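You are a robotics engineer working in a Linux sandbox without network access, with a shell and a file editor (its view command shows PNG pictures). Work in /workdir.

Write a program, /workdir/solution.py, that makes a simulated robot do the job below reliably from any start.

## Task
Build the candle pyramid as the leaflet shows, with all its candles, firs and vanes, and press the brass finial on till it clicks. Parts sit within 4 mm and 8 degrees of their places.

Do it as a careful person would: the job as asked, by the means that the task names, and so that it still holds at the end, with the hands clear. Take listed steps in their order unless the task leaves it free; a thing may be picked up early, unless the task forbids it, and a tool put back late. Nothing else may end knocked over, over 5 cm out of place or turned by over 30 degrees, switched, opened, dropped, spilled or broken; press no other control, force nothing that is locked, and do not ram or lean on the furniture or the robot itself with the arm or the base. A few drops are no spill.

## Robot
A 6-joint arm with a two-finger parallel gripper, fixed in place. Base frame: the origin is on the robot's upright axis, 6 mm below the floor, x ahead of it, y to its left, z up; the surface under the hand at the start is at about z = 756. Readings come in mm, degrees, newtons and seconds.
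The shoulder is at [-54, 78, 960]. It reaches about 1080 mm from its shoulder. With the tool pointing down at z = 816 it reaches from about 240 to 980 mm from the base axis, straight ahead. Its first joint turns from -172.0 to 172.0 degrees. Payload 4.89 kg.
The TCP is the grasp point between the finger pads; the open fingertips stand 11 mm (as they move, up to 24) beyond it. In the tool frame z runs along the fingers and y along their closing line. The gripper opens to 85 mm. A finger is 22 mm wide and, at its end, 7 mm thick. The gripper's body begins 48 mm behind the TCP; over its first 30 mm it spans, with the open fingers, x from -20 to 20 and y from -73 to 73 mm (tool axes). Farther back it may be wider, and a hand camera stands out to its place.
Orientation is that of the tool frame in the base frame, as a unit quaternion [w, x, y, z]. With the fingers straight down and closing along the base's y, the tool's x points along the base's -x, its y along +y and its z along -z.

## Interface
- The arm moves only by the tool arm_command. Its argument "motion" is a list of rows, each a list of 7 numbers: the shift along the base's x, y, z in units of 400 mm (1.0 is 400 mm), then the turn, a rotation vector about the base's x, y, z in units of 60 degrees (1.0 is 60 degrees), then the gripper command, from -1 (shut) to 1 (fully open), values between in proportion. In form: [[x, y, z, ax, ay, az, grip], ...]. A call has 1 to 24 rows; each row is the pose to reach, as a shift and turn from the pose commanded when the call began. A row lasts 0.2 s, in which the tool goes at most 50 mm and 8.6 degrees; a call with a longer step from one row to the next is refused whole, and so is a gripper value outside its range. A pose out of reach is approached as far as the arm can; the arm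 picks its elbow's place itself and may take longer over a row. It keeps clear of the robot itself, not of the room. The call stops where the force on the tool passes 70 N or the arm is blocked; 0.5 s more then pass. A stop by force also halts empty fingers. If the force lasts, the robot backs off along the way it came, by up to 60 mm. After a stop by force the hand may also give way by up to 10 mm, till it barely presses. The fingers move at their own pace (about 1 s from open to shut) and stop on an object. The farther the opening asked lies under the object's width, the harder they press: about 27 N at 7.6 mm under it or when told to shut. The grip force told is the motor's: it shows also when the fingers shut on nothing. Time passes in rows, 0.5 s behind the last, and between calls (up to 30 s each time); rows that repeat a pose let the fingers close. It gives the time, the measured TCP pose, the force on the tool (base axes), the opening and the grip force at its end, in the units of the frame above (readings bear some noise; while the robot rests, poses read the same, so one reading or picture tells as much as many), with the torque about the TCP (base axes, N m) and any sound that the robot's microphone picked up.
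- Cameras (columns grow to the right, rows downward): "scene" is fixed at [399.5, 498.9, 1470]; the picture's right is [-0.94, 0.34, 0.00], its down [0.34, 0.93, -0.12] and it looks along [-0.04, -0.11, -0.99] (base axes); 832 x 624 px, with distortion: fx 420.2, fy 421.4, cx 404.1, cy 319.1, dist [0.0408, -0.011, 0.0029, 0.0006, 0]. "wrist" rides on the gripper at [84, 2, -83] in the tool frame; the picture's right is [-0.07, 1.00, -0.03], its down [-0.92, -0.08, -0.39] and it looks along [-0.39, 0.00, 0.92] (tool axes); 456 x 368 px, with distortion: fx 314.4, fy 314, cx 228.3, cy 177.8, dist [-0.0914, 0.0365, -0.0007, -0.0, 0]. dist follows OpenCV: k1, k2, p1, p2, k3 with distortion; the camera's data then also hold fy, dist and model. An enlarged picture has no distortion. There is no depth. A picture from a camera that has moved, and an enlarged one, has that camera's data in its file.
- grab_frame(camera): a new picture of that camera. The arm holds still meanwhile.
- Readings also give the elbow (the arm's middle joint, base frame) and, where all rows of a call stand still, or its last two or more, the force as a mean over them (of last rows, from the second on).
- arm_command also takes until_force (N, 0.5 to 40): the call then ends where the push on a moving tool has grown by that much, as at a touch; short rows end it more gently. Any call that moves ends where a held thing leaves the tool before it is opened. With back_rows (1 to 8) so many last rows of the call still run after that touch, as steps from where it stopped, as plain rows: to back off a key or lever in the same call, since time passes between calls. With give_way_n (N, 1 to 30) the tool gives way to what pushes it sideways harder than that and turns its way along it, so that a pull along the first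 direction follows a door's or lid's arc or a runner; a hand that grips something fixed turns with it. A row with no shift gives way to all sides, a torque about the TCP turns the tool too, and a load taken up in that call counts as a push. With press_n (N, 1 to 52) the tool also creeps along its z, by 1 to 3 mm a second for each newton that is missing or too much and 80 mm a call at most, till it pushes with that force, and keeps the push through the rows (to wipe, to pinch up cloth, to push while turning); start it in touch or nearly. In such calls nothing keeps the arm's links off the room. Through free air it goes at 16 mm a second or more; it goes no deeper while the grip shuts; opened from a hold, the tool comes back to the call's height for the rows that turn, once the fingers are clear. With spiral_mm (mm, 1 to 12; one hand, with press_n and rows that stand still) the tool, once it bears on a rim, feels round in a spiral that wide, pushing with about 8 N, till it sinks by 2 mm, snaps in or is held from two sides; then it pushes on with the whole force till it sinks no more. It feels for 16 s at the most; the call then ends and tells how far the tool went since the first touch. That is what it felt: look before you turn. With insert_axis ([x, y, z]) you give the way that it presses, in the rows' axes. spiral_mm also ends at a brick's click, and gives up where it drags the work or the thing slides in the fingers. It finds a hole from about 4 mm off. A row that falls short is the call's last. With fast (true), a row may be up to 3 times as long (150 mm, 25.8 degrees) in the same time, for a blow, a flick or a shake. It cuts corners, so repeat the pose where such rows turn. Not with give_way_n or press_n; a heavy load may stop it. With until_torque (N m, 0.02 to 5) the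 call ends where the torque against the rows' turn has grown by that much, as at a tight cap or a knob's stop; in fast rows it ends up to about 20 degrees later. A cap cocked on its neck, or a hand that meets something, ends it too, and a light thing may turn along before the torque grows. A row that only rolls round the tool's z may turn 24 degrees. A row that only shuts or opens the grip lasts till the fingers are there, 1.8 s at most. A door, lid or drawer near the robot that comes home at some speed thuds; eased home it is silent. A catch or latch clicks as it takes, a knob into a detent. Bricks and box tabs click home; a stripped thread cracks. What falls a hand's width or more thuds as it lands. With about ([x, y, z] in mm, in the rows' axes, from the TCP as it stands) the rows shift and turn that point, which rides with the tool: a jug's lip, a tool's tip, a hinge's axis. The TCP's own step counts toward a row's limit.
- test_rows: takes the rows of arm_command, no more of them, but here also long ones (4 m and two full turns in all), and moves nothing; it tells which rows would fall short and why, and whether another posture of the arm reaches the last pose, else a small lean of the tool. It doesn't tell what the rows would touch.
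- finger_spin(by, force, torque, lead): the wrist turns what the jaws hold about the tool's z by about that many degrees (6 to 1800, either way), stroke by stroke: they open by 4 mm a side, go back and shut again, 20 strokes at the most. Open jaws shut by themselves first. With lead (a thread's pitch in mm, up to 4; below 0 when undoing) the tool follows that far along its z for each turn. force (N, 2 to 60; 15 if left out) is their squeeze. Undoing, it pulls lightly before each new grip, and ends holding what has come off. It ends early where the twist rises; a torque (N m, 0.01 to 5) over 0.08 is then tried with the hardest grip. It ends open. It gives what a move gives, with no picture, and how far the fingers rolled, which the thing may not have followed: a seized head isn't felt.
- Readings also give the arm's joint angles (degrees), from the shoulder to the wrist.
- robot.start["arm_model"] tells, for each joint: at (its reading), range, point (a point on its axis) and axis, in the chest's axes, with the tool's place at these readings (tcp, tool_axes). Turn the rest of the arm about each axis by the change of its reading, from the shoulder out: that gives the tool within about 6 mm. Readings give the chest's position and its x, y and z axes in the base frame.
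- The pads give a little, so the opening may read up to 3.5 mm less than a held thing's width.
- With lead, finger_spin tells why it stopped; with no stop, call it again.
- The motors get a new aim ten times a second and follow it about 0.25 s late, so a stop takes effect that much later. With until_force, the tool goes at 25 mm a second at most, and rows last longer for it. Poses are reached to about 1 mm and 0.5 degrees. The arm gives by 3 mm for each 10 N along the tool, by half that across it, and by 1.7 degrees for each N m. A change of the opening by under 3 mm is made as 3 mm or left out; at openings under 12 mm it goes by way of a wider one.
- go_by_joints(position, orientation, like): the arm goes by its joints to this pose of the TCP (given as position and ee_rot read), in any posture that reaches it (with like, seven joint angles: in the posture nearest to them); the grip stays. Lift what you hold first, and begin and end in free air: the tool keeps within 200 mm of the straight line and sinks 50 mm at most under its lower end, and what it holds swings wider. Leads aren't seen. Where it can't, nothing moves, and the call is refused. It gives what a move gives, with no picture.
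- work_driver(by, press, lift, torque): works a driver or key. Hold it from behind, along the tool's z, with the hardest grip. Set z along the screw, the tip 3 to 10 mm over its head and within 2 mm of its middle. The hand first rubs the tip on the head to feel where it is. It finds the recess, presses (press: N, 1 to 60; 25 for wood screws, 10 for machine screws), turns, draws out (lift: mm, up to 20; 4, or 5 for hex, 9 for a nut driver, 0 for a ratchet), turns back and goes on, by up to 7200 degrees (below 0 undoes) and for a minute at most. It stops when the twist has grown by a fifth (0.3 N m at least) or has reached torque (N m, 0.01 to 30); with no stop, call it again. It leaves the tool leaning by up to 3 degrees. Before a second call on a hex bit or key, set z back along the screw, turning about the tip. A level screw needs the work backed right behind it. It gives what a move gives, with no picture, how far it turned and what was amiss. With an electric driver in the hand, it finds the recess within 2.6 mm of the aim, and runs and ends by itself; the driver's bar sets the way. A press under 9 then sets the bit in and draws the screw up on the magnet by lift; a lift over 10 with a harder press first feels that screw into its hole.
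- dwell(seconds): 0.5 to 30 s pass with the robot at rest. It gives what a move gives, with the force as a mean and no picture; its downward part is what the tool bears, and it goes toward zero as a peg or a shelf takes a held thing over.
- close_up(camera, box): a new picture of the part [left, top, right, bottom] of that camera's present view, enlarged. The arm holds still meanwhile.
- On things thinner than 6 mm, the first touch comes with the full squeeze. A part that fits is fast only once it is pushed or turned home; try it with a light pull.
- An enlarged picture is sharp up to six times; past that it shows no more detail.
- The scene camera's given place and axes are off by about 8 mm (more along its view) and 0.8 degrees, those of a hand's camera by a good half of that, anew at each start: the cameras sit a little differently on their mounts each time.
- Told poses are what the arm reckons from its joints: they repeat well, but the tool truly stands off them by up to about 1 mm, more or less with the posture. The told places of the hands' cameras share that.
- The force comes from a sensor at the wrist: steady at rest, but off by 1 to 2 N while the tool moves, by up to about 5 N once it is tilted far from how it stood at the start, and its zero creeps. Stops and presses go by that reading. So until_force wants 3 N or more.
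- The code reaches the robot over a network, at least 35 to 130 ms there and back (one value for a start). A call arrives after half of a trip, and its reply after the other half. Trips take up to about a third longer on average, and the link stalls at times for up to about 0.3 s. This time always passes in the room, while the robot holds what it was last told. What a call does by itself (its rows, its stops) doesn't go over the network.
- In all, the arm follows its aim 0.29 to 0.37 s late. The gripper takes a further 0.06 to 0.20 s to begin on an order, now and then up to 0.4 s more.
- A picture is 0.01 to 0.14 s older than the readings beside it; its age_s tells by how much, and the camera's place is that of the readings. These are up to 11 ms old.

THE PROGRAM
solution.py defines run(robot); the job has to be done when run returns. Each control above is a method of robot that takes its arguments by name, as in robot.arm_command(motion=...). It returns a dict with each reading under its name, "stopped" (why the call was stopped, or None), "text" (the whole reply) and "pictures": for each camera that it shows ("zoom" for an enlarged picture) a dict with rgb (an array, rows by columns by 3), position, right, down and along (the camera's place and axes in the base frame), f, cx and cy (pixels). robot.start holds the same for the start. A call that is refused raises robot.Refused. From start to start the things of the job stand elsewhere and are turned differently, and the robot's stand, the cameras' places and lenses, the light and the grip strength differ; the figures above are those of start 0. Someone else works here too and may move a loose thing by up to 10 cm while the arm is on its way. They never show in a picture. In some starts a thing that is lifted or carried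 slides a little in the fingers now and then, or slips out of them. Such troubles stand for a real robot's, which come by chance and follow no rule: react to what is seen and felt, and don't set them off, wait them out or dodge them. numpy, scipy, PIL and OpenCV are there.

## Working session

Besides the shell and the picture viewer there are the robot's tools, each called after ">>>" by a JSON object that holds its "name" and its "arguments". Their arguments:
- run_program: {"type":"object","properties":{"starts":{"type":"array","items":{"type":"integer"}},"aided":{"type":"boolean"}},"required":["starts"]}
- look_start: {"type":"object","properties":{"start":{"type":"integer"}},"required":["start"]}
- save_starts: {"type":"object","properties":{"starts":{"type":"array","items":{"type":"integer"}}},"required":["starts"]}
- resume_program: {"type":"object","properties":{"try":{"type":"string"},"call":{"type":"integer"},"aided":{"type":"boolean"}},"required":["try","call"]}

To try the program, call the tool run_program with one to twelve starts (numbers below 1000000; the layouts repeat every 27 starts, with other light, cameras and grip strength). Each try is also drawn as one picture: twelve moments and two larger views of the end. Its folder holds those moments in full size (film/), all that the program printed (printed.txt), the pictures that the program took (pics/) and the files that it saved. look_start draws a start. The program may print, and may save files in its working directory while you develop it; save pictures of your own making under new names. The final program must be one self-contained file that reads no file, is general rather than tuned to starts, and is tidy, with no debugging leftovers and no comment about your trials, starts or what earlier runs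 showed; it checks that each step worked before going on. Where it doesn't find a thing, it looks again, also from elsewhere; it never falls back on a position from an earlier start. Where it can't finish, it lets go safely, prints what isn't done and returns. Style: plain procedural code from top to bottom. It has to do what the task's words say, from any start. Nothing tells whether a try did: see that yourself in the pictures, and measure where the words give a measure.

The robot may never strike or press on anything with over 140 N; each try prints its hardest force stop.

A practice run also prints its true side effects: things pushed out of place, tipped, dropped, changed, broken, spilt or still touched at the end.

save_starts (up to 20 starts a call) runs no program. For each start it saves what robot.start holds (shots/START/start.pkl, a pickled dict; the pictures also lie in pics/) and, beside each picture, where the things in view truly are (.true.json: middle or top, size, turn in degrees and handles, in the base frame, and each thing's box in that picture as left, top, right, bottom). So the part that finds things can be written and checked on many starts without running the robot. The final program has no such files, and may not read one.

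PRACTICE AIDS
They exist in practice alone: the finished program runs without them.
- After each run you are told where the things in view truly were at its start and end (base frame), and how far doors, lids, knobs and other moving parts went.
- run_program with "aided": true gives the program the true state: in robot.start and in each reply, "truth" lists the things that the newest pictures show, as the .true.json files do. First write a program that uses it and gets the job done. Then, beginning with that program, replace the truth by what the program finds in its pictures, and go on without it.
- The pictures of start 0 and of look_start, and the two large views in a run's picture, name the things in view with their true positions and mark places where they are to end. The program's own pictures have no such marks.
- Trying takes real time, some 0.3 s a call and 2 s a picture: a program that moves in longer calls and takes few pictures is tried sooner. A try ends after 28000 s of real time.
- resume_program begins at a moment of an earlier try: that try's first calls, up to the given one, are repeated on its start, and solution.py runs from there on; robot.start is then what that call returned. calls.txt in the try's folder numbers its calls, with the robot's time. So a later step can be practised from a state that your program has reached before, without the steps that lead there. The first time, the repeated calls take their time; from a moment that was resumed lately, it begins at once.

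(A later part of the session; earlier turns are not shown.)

```bash
cd /workdir && cat src/75_look.py src/80_steps.py
```

```text
# ---------------------------------------------------------------- keeping track of things

# First guesses for a slide in the fingers: sideways, downward and turned about the closing line.
SLIDES = [(0, 0, 0), (0, 3, 0), (0, 7, 0), (0, 12, 0), (3, 1, 0), (-3, 1, 0), (0, 2, 5), (0, 2, -5), (0, 2, 13), (0, 2, -13)]
FAR_SLIDES = list(itertools.product((-5, 0, 5), range(-2, 15, 4), range(-63, 64, 9)))
FLIP_HEIGHTS = {"finial": 18, "vane": 5}  # turned over about this height, these look much the same


def look(point, distance, yaw, aside=0.0):
    """Takes the hand camera to where it sees the point, farther off where things are in the way."""
    return travel_to_first((viewpoint(point, distance + extra, yaw + swing, aside=aside)
                            for extra in (0, 25, 50, 80, 120, 170) for swing in (0, 30, -30)), 20)


def heading(tool):
    return bearing(tool[:3, 1]) - 90


def close_views(things, yaw):
    """Enlarged pictures of the things from the left and from the right; from higher up while a tall part is missing."""
    points = np.vstack([corners_of(thing) for thing in things])
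    middle = (points.min(0) + points.max(0)) / 2
    distance = 175 + norm(points - middle).max() + 90 * any(map(missing, ("shaft", "pillar")))
    return [snap(points, 10) for aside in (-0.33, 0.33) if look(middle, distance, yaw, aside)]


def riders(thing):
    """The thing and the parts built on it that move with it."""
    kinds = {"base": STEPS, "turntable": ["fir"], "hub": ["vane"]}.get(thing["kind"], [])
    return [thing, *built(*kinds)] if thing["built"] else [thing]


def displace(things, change):
    for thing in things:
        thing["pose"] = change @ thing["pose"]


def find_spin(thing, views):
    """Turns a hub or a turntable about its axis so that its free holes lie on the spots that differ most from its top."""
    kind, seats = {"turntable": ("fir", FIR_SEATS), "hub": ("vane", VANE_SEATS)}.get(thing["kind"], (None, []))
    holes = [seat for number, seat in enumerate(seats) if number in free_seats(kind)]
    if not holes:
        return
    spins = np.arange(-PERIOD[thing["kind"]] / 2, PERIOD[thing["kind"]] / 2)
    patch = np.vstack([carry(hole, ring(circle(2)[::8], 0)) for hole in holes]) * S["scale"]
    points = np.array([carry(thing["pose"] @ turn(Z * spin), patch) for spin in spins])
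    odd, count = 0 * spins, 0 * spins + 3
    for view in views:
        spots = project(view, points)[0]
        seen = in_picture(view, spots) & ~hidden(view, np.vstack(points), [thing, *others(thing)]).reshape(len(spins), -1)
        if seen.any():
            logs = np.log(sample(view["rgb"], spots) + np.float32(10))
            odd += (np.minimum(1, norm(logs - np.median(logs[seen], axis=0))) * seen).sum(1)
            count += seen.sum(1)
    share = odd / count
    if share.max() > max(0.5, 0.2 + share[len(spins) // 2]):
        displace(riders(thing), thing["pose"] @ turn(Z * spins[share.argmax()]) @ inv(thing["pose"]))


def refit(thing, views, slack, reach=3.0, start=None):
    """A judged fit of a known thing, from its pose or from another."""
    find_spin(thing, views)
    around, guess = others(thing), thing if start is None else dict(thing, pose=start)
    found = judge(fit(guess, views, slack, reach, around=around), views, around)
    log_fit(thing, found, views)  #DEV
    return found


def settle(thing, found):
    """Takes over a fitted pose if the pictures bear it out, and tells whether they do."""
    sound = found["support"] > (0.33 if thing["built"] else 0.42) and found["merit"] > 0.15 and found["shown"] > 12
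    if sound:
        displace(riders(thing), found["pose"] @ inv(thing["pose"]))
    return sound


def locate(thing, views):
    """Fits a thing closely, from several first guesses. Tells whether it is still about where it was."""
    around, middle = others(thing), middle_of(thing)
    flips = [np.eye(4)]
    if thing["kind"] in FLIP_HEIGHTS and not thing["built"]:
        flips.append(turn_about(Z * FLIP_HEIGHTS[thing["kind"]] * S["scale"], X * 180))
    near = [shift(*offset) for offset in (0 * X, 3 * X, -3 * X, 3 * Y, -3 * Y, 3 * Z, -3 * Z)]
    far = [shift(*S["dice"].normal(0, 5, 3)) @ turn_about(middle, S["dice"].normal(0, 8, 3)) for _ in range(25)]
    for changes in (near, near + far):
        fits = [fit(dict(thing, pose=change @ thing["pose"] @ flip), views, (5, 5, 4, 8, 8, 8), around=around)
                for change in changes for flip in flips]
        fits = [one for one in fits if thing["built"] or has_room(one, around, 5)] or [dict(fits[0], support=0.0)]
        found = judge(max(fits, key=lambda one: one["support"]), views, around)
        if found["support"] > 0.5:
            break
    log_fit(thing, found, views)  #DEV
    if settle(thing, found) and thing["kind"] in ("turntable", "hub"):
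        found = refit(thing, views, (1, 1, 1, 2, 2, 4), 1.5)
    return settle(thing, found)


def measure(thing, yaw):
    return locate(thing, close_views([thing], yaw))


def forget(thing):
    """Strikes a part off the known things, so that it is searched for again. Returns its kind."""
    S["things"] = others(thing)
    S["lost"].append(thing)
    if S["held"] is thing:
        S["held"] = None
    return thing["kind"]


def look_round(point):
    """Wide pictures of the ground round a point from four sides, and the corners of that patch."""
    spot = carry(inv(S["ground"]), point) * [1, 1, 0]
    point, side = carry(S["ground"], spot), np.sign(posture(S["tool"])[0][0, 5] + 1e-6)
    if not S["held"]:
        set_grip(85)
    views = [snap() for offset in (-100 * side, 100 * side) for aside in (-0.25, 0.25)
             if look(point, 330, facing(point, offset), aside)]
    return views, np.maximum(spot[:2] - 230, TABLE[0]), np.minimum(spot[:2] + 230, TABLE[1])


def find_base_again():
    """Searches for the base round the place where it was. The mat and what is on it are taken to have gone with it."""
    base, frame = S["base"], inv(S["ground"]) @ S["base"]["pose"]
    views, low, high = look_round(middle_of(base))
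    stack = stack_clues(views, low, high, frame[2, 3] + np.arange(-16, 17, 4))
    yaws = bearing(frame[:3, 0]) + np.arange(-60, 61, 2)
    guesses = scan(stack, "base", [shift(z=frame[2, 3])], np.ones(stack["cells"].shape[:2]), 3, yaws)
    fits = [refit(base, views, (5, 5, 0.5, 0, 0, 3), 4, pose) for _, pose in guesses]
    if settle(base, max(fits, key=lambda found: found["support"], default={"support": 0})):
        on_mat = [thing for thing in loose(*STEPS, *RACKS) if beyond_mat(middle_of(thing)) < 0 and thing is not S["held"]]
        displace(on_mat, base["pose"] @ inv(S["ground"] @ frame))
        S["ground"] = base["pose"] @ inv(frame)


def find_lost():
    """Searches round the places where things were last seen."""
    while S["lost"]:
        thing = S["lost"].pop()
        if missing(thing["kind"]):
            views, low, high = look_round(middle_of(thing))
            search([thing["kind"]], views, low, high)
            log_search(thing["kind"], views)  #DEV


def check_surroundings(thing, yaw):
    """Makes sure that the loose parts round this one stand where they are thought to, and finds those that don't."""
    if look(middle_of(thing), 320, yaw):
        view = snap()
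        for part in loose(*STEPS):
            distance = norm(middle_of(part) - middle_of(thing))
            if part is not thing and distance < 220 and in_picture(view, project(view, corners_of(part))[0]).all():
                found = refit(part, [view], (2, 2, 1, 2, 2, 3))
                if found["shown"] > 20 and found["support"] < 0.25 and not measure(part, yaw):
                    forget(part)
    find_lost()


def hold_view():
    """An enlarged picture of the held part, with the tool's pose at which it was taken."""
    corners = corners_of(S["held"])
    return dict(snap(corners[carry(inv(S["tool"]), corners)[:, 2] > -30], 10), hand=S["tool"])


def grip_frame():
    """A frame where the pads touch the held part, with y along the closing line and z as far downward as it can be."""
    tool = S["tool"]
    local = carry(inv(tool) @ S["held"]["pose"], S["held"]["shape"]["skin"])
    off_pad = np.maximum(0, abs(local[:, ::2] - [0, fingertip(S["width"]) - 18.75]) - [11, 18.75])
    nearness = abs(local[:, 1]) - 5 * norm(off_pad)
    frame = shift(*carry(tool, local[nearness > nearness.max() - 0.7].mean(0) * [1, 0, 1]))
    frame[:3, :3] = np.c_[np.cross(tool[:3, 1], -way_out(tool)), tool[:3, 1], -way_out(tool)]
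    return frame


def find_skew(askew):
    """Finds how far the pads have set the held part square, from the pose in the hand that it had when they met it."""
    thing, tool, view = S["held"], S["tool"], hold_view()
    around, frame = others(thing), grip_frame()
    starts = [tool @ between(thing["in hand"], askew, share) for share in np.arange(0, 1.3, 0.2)]
    fits = [fit(dict(thing, pose=start), [view], (0.5, 1.5, 2, 6, 4, 6), 3, frame, around) for start in starts]
    best = max(fits, key=lambda found: found["support"] + 0.07 * (found is fits[0]))
    log_hold(thing, fits[0], best, best, [view])  #DEV
    thing.update({"pose": best["pose"], "in hand": inv(tool) @ best["pose"], "view": view})


def is_pinched(thing):
    low, high, _ = pinch(carry(inv(S["tool"]) @ thing["pose"], thing["shape"]["skin"]), 0, fingertip(S["width"]) + 1.5)
    return high - low > S["width"] - 2


def grain_match(thing, view, last):
    """How well the wood grain on the held part agrees between two pictures if it has not moved, up to 1."""
    points = carry(thing["pose"], surface(thing["kind"]))
    spots = project(view, points)[0], project(last, carry(last["hand"] @ inv(view["hand"]), points))[0]
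    seen = in_picture(view, spots[0]) & in_picture(last, spots[1]) & ~hidden(view, points, [thing])
    if seen.sum() < 50:
        return 0.0
    grains = []
    for picture, places, play in zip((view, last), spots, (np.arange(-0.6, 0.7, 0.2), [0])):
        zoom = picture["f"] / picture["distance"]
        logs = cv2.GaussianBlur(np.log(picture["rgb"].sum(-1, dtype=np.float32) + 30), (0, 0), 0.4 * zoom)
        grain = np.tanh(6 * zoom * sample(cv2.Sobel(logs, -1, 0, 1), places[seen] + np.outer(play, [0, zoom])[:, None]))
        grains.append(unit(grain - grain.mean(1, keepdims=True)))
    return (grains[0] @ grains[1][0]).max()


def check_hold():
    """Finds how the held part sits in the fingers. A slide counts if it shows in this picture and not in the last."""
    thing, tool, view = S["held"], S["tool"], hold_view()
    last, around, frame = thing["view"], others(thing), grip_frame()

    def fit_from(x, z, pitch, slack, reach):
        start = frame @ shift(x, 0, z) @ turn(Y * pitch) @ inv(frame) @ thing["pose"]
        found = fit(dict(thing, pose=start), [view], slack, reach, frame, around)
        back = last["hand"] @ inv(tool)
        before = fit(dict(thing, pose=back @ found["pose"]), [last], (0.05, 1, 0.05, 1, 0.1, 1), 1, back @ frame, around)
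        return dict(found, gain=found["support"] - before["support"])

    def score(found):
        slide = inv(frame) @ found["pose"] @ inv(thing["pose"]) @ frame
        rise = max(0, -slide[2, 3], (middle_of(found) - middle_of(thing))[2])
        return found["support"] + 0.7 * found["gain"] - 0.02 * (abs(slide[0, 3]) + rise) - 0.2 * abs(slide[0, 2])

    def has_slid(found):
        doubt = 0.2 + min(0.15, 0.015 * norm(turn_between(firm["pose"], found["pose"])))
        return (found["gain"] > firm["gain"] + doubt and found["support"] > firm["support"] + 0.07
                and found["shown"] > 15 and (middle_of(found) - middle_of(thing))[2] < 2 and is_pinched(found))

    best = firm = fit_from(0, 0, 0, (0.15, 1, 0.2, 2, 0.4, 3), 1.5)
    if firm["shown"] < 15:
        return
    unmoved, fits = fit_from(0, 0, 0, [0] * 6, 1), [firm]
    for guesses in () if thing["kind"] == "vane" and grain_match(thing, view, last) > 0.55 else (SLIDES, FAR_SLIDES):
        fits = [fit_from(x, z, pitch, (0.3 + 0.5 * abs(x), 1, 4, 2, 1 + abs(pitch), 2), 3.5) for x, z, pitch in guesses]
        best = max([best, *filter(has_slid, fits)], key=score)
        if best is firm and firm["support"] > max(0.45, unmoved["support"] - unmoved["gain"] - 0.15):
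            break
    log_hold(thing, firm, max(fits, key=score), best, [view, last])  #DEV
    if best["support"] < 0.25:
        raise Mishap(f"the {thing['kind']} can't be made out in the fingers")
    thing.update({"pose": best["pose"], "in hand": inv(tool) @ best["pose"], "view": view})


# ---------------------------------------------------------------- taking and placing parts

def go(goal):
    if not travel(goal):
        raise Mishap("the arm did not get to where it should")


def clear_of(thing, tool):
    """The pose on the way out from a grasp at which the fingertips are above the thing."""
    rise = corners_of(thing)[:, 2].max() + 15 - carry(tool, hand_corners(round(S["width"])))[:, 2].min()
    return shift(*way_out(tool) * max(rise, 30)) @ tool


def descend(tool, thing):
    """Lowers the empty hand gently to a pose at the thing."""
    if creep(shift(*way_out(tool) * 16) @ tool, 5, 6) or creep(tool, 2, 5):
        raise Mishap(f"the fingers met something on the way to a {thing['kind']}")


def make_room(thing, push):
    """Pushes a part along the ground with the shut hand and looks where it went."""
    start = push["start"]
    thing["pushes"] = thing.get("pushes", 0) + 1
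    set_grip(0, 2)
    go(drawn_in(clear_of(thing, start), 3))
    descend(start, thing)
    creep(shift(*push["way"] * push["length"]) @ start, 3, 8)
    back = shift(*-push["way"] * 3) @ S["aim"]
    move([back, back] + climb(back, 40, way_out(back)))
    thing["pose"] = between(thing["pose"], push["result"], (norm((back - start)[:3, 3]) + 3) / push["length"])
    if not measure(thing, heading(start)):
        raise Mishap(f"the {forget(thing)} did not go where it was pushed")


def lift_clear():
    """Lifts the held part clear. One that sticks fast is left where it is, since the mat would come up with it."""
    goal, kind = drawn_in(shift(z=22) @ S["aim"], 2), S["held"]["kind"]
    if all(creep(goal, 2.5, 8) for _ in range(4)):
        release()
        raise Mishap(f"a {kind} sticks fast where it stands")


def pick(thing, chosen):
    """Takes the thing with the planned grasp and lifts it clear; one that is cocked in a hole is set straight first."""
    narrow, wide = chosen["widths"]
    set_grip(wide + PLAY, 0)
    go(drawn_in(clear_of(thing, thing["pose"] @ chosen["taken"]), 3))
    found = refit(thing, [snap(corners_of(thing), 8)], (2, 2, 0.1, 0.2, 0.2, 1), 2)
    if found["shown"] > 25 and not settle(thing, found):
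        raise Mishap(f"a {forget(thing)} is not where it was")
    grasp = thing["pose"] @ chosen["taken"]
    descend(grasp, thing)
    set_grip(narrow - 9, 2)
    if not narrow - 3.6 < S["width"] < wide + 3:
        log("width", S["width"], narrow, wide)  #DEV
        raise Mishap(f"the fingers did not close on the {thing['kind']} as they should")
    askew, square = (inv(S["tool"]) @ grasp @ inv(chosen[stage]) for stage in ("taken", "held"))
    S["held"] = thing
    thing.update({"pose": S["tool"] @ square, "in hand": square})
    thing["view"] = hold_view()
    if "seat" in thing and thing["pose"][2, 2] > 0.95:
        seat = true_seat(thing["kind"], thing.pop("seat"))
        if norm(seat[:3, 3] - thing["pose"][:3, 3]) < 12:
            upright = turn_about(thing["pose"][:3, 3], np.degrees(np.cross(thing["pose"][:3, 2], Z)))
            move(line(S["aim"], upright @ S["aim"], 2), touching=True)
    lift_clear()
    if norm(turn_between(askew, square)) > 1:
        find_skew(askew)


def release():
    """Opens the fingers and backs off from the part."""
    thing, S["held"] = S["held"], None
    set_grip(S["width"] + PLAY + 0.5, 2)
    away = drawn_in(clear_of(thing, S["aim"]), 2)
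    free = drawn_in(shift(*way_out(S["aim"]) * 18) @ S["aim"], 2)
    move(line(S["aim"], free, 6) + line(free, away, 15))


def best_turn(place):
    """Of the turns that leave the held part alike, the one in which the hand best brings it to the place."""
    thing = S["held"]
    turns = alike(thing["kind"])
    points = near_obstacles(thing, place @ turns)
    for slack in (0, 2, 5):
        grasp = {"tool": inv(thing["in hand"]), "width": max(0, S["width"] - slack)}
        _, index = best_pose(shift(z=slack) @ place @ turns, grasp, points)
        if index is not None:
            return turns[index]
    raise Mishap(f"the {thing['kind']} sits too badly in the fingers to be placed")


def holding_at(pose, height=0.0):
    """The tool pose that has the held part this high over a pose."""
    return shift(z=height) @ pose @ inv(S["held"]["in hand"])


def offset_from(pose):
    """How far the held part is from a pose."""
    return S["tool"][:3, 3] - holding_at(pose)[:3, 3]


def hover(place, height):
    """Brings the held part that high over the place, anew if it slides on the way. Returns the place as turned."""
    for _ in range(4):
        go(holding_at(place, height))
        check_hold()
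        if norm(turn_between(S["tool"], holding_at(place))) < 3 and norm(offset_from(place) - Z * height) < 3:
            return place
        place = place @ best_turn(place)
    raise Mishap(f"the {S['held']['kind']} keeps sliding in the fingers")


def put_down(spot):
    check_hold()
    spot = hover(spot @ best_turn(spot), 20)
    if not creep(holding_at(spot, 3), 4, 5):
        creep(holding_at(spot, -1), 0.5, 3)
    release()


def sight_seat(kind, tool):
    """Fits what carries a kind of part to pictures from both sides of a tool pose. Tells whether it is there."""
    hosts = built(*{"crossbar": ("shaft", "pillar"), "finial": ("hub", "shaft")}.get(kind, SEATS[kind][:1]))
    size, views = S["held"]["shape"]["radius"], [[] for _ in hosts]
    below = [*(tool @ S["held"]["in hand"])[:2, 3], S["base"]["pose"][2, 3]]
    across = unit(tool[:3, 1] * [1, 1, 0]) * (35 + 0.4 * size)
    for side in sorted((across, -across), key=lambda way: way @ (tool - S["tool"])[:3, 3]):
        if travel_to_first((drawn_in(shift(*side + Z * rise) @ tool, 5) for rise in range(int(0.4 * size), 150, 15)), 14):
            for host, pictures in zip(hosts, views):
                pictures.append(snap([below], 50) if host is S["base"] else snap(corners_of(host), 6))
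    seen = []
    for host, pictures in zip(hosts, views):
        slack = {"base": (2, 2, 0.7, 0, 0, 0.5), "turntable": (1, 1, 0.7, 0.3, 0.3, 15), "hub": (2, 2, 0.7, 4, 4, 15)}
        seen.append(settle(host, refit(host, pictures, slack.get(host["kind"], (1, 1, 0.5, 1, 1, 0)))))
    return any(seen)


def ease_off(rise):
    """Takes the push off what the hand bears on, and rises that much more."""
    move(line(S["aim"], shift(z=max(0, (S["tool"] - S["aim"])[2, 3] + rise)) @ S["aim"], 6), 0, touching=True)


def feel_down(seat, step, unloaded, firm, lowest=-3.5):
    """Lowers the held part step by step, giving way sideways, till it bears with that force or is that low."""
    eased = 0
    for _ in range(60):
        push = S["force"] - unloaded
        bears, rubs = push[2] > firm, norm(push[:2]) > max(1.3, 0.25 * push[2])
        eased = eased + 1 if bears else 0
        if bears and not rubs or eased > 3 or offset_from(seat)[2] < lowest:
            break
        move([shift(*np.clip(0.15 * push[:2], -1, 1) * rubs, 0 if bears else -step) @ S["aim"]], 0, touching=True)
    return offset_from(seat)


def work_in(seat, depth):
    """Lowers the held part into its seat. Where it lands on a rim, it is tried at the likeliest place beside.

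    A candle sits tight in its cup: once it has entered it is pushed on, since a pull would lift the base.
    """
    kind = S["held"]["kind"]
    grid = np.stack(np.meshgrid(*[np.arange(-4, 4.1, 0.2)] * 2, [0]), -1).reshape(-1, 3)
    offsets, even = carry(turn(Z * heading(S["tool"])), grid), 1 / (1 + norm(grid / [1.2, 0.8, 1]) ** 2)
    odds, gate, step = even, depth, np.clip(depth / 8, 1.2, 2.5)
    if creep(holding_at(seat, depth + 4), 5, 5):
        move([shift(z=4) @ S["aim"]])
        gate = offset_from(seat)[2] - 4
    unloaded = S["force"]
    for _ in range(16):
        aim = shift(*offsets[odds.argmax()]) @ seat
        move([holding_at(aim, gate + 3.5), holding_at(aim, gate + 1.5)])
        offset = feel_down(seat, step, unloaded, 7 if kind == "candle" else 3)
        entered = kind == "candle" and offset[2] < depth - 2.2
        if entered:
            feel_down(seat, step, unloaded, 25, 1)
            offset = feel_down(seat, step, unloaded, 10)
        elif 2.5 < offset[2] < min(depth, 14) - 4:
            offset = feel_down(seat, step, unloaded, 7)
        log("insert", kind, grid[odds.argmax(), :2], "got", carry(turn(-Z * heading(S["tool"])), offset))  #DEV
        if (S["force"] - unloaded)[2] < 1.2:
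            raise Mishap(f"the {kind} met nothing where its seat should be")
        if entered or offset[2] < max(3, 0.4 * min(depth, 14)):
            return
        log_pic(S["held"], "stuck")  #DEV
        odds = (even if offset[2] < gate - 4 else odds) * (1 - 0.97 * np.exp(-(norm((offsets - offset)[:, :2]) / 0.7) ** 4))
        gate = offset[2]
        ease_off(3.5)
    raise Mishap(f"the {kind} did not go in")


def insert(thing, number):
    """Brings the held part over its seat and lowers it till it is home."""
    kind, depth = thing["kind"], SEATS[thing["kind"]][2] * S["scale"]
    for last_try in (False, True):
        check_hold()
        spin = best_turn(seat_pose(kind, number))
        if sight_seat(kind, holding_at(seat_pose(kind, number) @ spin, depth + (45 if kind in ("hub", "turntable") else 15))):
            break
        if last_try:
            raise Mishap(f"the {kind}'s seat is not where it was")
        find_base_again()
    seat = hover(seat_pose(kind, number) @ spin, depth + 18)
    S["clicked"] = False
    work_in(seat, depth)
    ease_off(-0.3)
    thing.update(built=True, seat=number)
    release()


def press_on(thing, force):
    """Presses on a part's point with a fingertip of the shut hand, harder step by step, up to a click or that force."""
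    point = top_of(thing)
    touches = [shift(*point) @ pointing_down(facing(point, spin)) @ shift(0, 3, -fingertip(0)) for spin in range(-150, 151, 30)]
    _, index = best_pose(shift(z=-8) @ touches, {"tool": np.eye(4), "width": 0}, obstacles(thing))
    if index is None:
        raise Mishap(f"the hand can't get at the {thing['kind']} to press it")
    set_grip(0, 2)
    go(shift(z=12) @ touches[index])
    unloaded = S["force"]
    if not creep(shift(z=-12) @ touches[index], 1.5, 4):
        raise Mishap(f"the fingers did not meet the {thing['kind']}")
    first = S["tool"]
    for _ in range(25):
        if S["clicked"] or (S["force"] - unloaded)[2] > force or (first - S["tool"])[2, 3] > 12:
            break
        move([shift(*0.7 * (touches[index] - S["tool"])[:2, 3], -2.5) @ S["aim"]], touching=True)
    ease_off(22)


def misfit(thing):
    """Looks at a part that was put in its seat. Returns how far it is off and by how much it leans."""
    kind, hubs = thing["kind"], built("hub") if thing["kind"] == "vane" else []
    views = close_views([thing, *hubs], heading(S["tool"]))
    if not [locate(one, views) for one in (*hubs, thing)][-1]:
        raise Mishap(f"the {forget(thing)} is not in its place")
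    seat, anchor = true_seat(kind, thing["seat"]), 0 * Z if kind == "vane" else thing["shape"]["middle"]
    off = carry(thing["pose"], anchor) - carry(seat, anchor)
    tilt = abs(wrap(angle_between(thing["pose"][:3, 2], seat[:3, 2]), 180))
    log("seated", kind, (off @ seat[:3, :3]).round(2), "tilt %.1f" % tilt, "yaw %.1f" % bearing((inv(S["base"]["pose"]) @ thing["pose"])[:3, 0]))  #DEV
    return off, tilt


def check_seated(thing):
    """Looks whether the part sits in its place; if not, it counts as loose again. A candle that stands high is pressed in."""
    off, tilt = misfit(thing)
    if thing["kind"] == "candle" and 2 < off[2] < 12 and tilt < 7:
        press_on(thing, 35)
        off, tilt = misfit(thing)
    if norm(off) > 3.5 or tilt > 7:
        thing["built"] = False
        raise Mishap(f"the {thing['kind']} is not in its place")


def next_move(thing):
    """What to do next with a loose part: a plan to take it, or a push where that is awkward or impossible; or None."""
    chosen = plan_part(thing)
    awkward = not chosen or chosen["cost"] > 50 and thing["kind"] not in ROUND
    return awkward and plan_push(thing) or chosen


def relay(thing, chosen):
    """Brings a part to the planned spot and looks how it has come to rest."""
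    pick(thing, chosen)
    put_down(chosen["spot"])
    thing["laid"] = True
    if not measure(thing, facing(middle_of(thing))):
        raise Mishap(f"the {forget(thing)} did not stay where it was put")


def clear_way_to(thing):
    """Lays down the nearest tall part that stands where the arm needs room."""
    for part in sorted(loose("shaft", "pillar"), key=lambda one: norm(middle_of(one) - middle_of(thing))):
        kind, in_way = part["kind"], 0 < norm(middle_of(part) - middle_of(thing)) < 280 and abs(part["pose"][2, 2]) > 0.5
        if in_way and built(SEATS[kind][0]) and measure(part, facing(middle_of(part))):
            chosen = plan_relay(part, [seat_pose(kind, number) for number in free_seats(kind)], 70)
            if chosen:
                log_plan(part, chosen)  #DEV
                relay(part, chosen)
                return
    raise Mishap(f"the {thing['kind']} can't be taken where it is")


def add_part(kind):
    """Brings one part of this kind into the pyramid, or at least to where it can be taken better."""
    find_lost()
    if not loose(kind):
        set_grip(85)
        search(STEPS, overview(S["ground"]), *TABLE)
    if not loose(kind):
        raise Mishap(f"no {kind} can be found")
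    for thing in sorted(loose(kind), key=lambda part: (part.get("tries", 0), abs(part["pose"][2, 2]))):
        chosen = plan_part(thing)
        if chosen:
            break
    thing["tries"] = thing.get("tries", 0) + 1
    yaw = heading(thing["pose"] @ chosen["taken"]) if chosen else facing(middle_of(thing), S["dice"].uniform(-100, 100))
    check_surroundings(thing, yaw)
    if not measure(thing, yaw):
        raise Mishap(f"a {forget(thing)} is not where it was")
    chosen = next_move(thing)
    if chosen: log_plan(thing, chosen)  #DEV
    if not chosen:
        clear_way_to(thing)
    elif "way" in chosen:
        make_room(thing, chosen)
    elif "seat" in chosen:
        pick(thing, chosen)
        insert(thing, chosen["seat"])
        check_seated(thing)
    else:
        relay(thing, chosen)
    thing["tries"] = 0


def set_aside(thing):
    """Puts the held part down on a free spot, as it hangs in the fingers."""
    rest = resting(thing["kind"], shift(*-thing["pose"][:3, 3]) @ thing["pose"])
    spots = [spot for free in free_spots(thing, rest) for spot in free @ alike(thing["kind"]) if spot[2, 2] * rest[2, 2] >= 0]
    grasp = {"tool": inv(thing["in hand"]), "width": S["width"]}
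    for rise in (0, 5, 15, 40):
        _, index = best_pose(shift(z=rise) @ np.reshape(spots, (-1, 4, 4)), grasp, obstacles(thing))
        if index is not None and travel(holding_at(spots[index], rise + 30)):
            break
    creep(shift(z=S["ground"][2, 3] - S["aim"][2, 3]) @ S["aim"], 2, 4)
    release()


def recover():
    """Gets the hand empty and up in free air."""
    for _ in range(3):
        try:
            if S["held"]:
                move(climb(S["aim"], 70))
                set_aside(S["held"])
            else:
                set_grip(max(S["grip"], S["width"] + PLAY * (S["width"] > S["grip"] + 1)))
            move(climb(S["aim"], 50, way_out(S["aim"])))
            return
        except Mishap as trouble:
            print(f"While letting go, {trouble}.")


def finial_ready():
    """Whether the finial stands upright where the hand can take it once the vanes are on."""
    return any(finial["pose"][2, 2] > 0.98 and norm((finial["pose"] - S["base"]["pose"])[:2, 3]) > ROTOR_ROOM
               for finial in loose("finial"))


def persist(action, done, attempts):
    """Repeats an action till its work is done. Tells whether it is."""
    S["setbacks"] = 0
    for _ in range(attempts):
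        if done() or S["setbacks"] > 5:
            break
        try:
            log_state(getattr(action, "args", ["other"])[0])  #DEV
            action()
            S["setbacks"] = 0
        except Mishap as trouble:
            print(f"Setback: {trouble}.")
            S["setbacks"] += 1
            recover()
    return done()


def build():
    """Does the leaflet's steps in their order, as far as they can be done."""
    for kind, count in STEPS.items():
        if kind in ("crossbar", "hub", "vane") and free_seats(kind):
            persist(functools.partial(add_part, "finial"), finial_ready, 3)
        if not persist(functools.partial(add_part, kind), lambda: not free_seats(kind), 3 * count + 7):
            return
    persist(lambda: press_on(built("finial")[0], 56), lambda: S["clicked"], 3)


def run(robot):
    start = robot.start
    S.update(robot=robot, lenses=start["pictures"], grip=85.0, held=None, things=[], lost=[], setbacks=0,
             clicked=False, dice=np.random.default_rng(0))
    note(start)
    read_arm(start)
    S["aim"] = S["tool"]
    S["mount"] = S["told mount"] = inv(S["tool"]) @ camera_pose(start["pictures"]["wrist"])
    if not persist(survey, lambda: built("base"), 2):
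        print("Not done: nothing is built.")
        return
    build()
    recover()
    undone = [kind for kind in STEPS if free_seats(kind)] or ["the finial's click"] * (not S["clicked"])
    print(f"Not done: {', '.join(undone)}." if undone else "The pyramid is built.")
```

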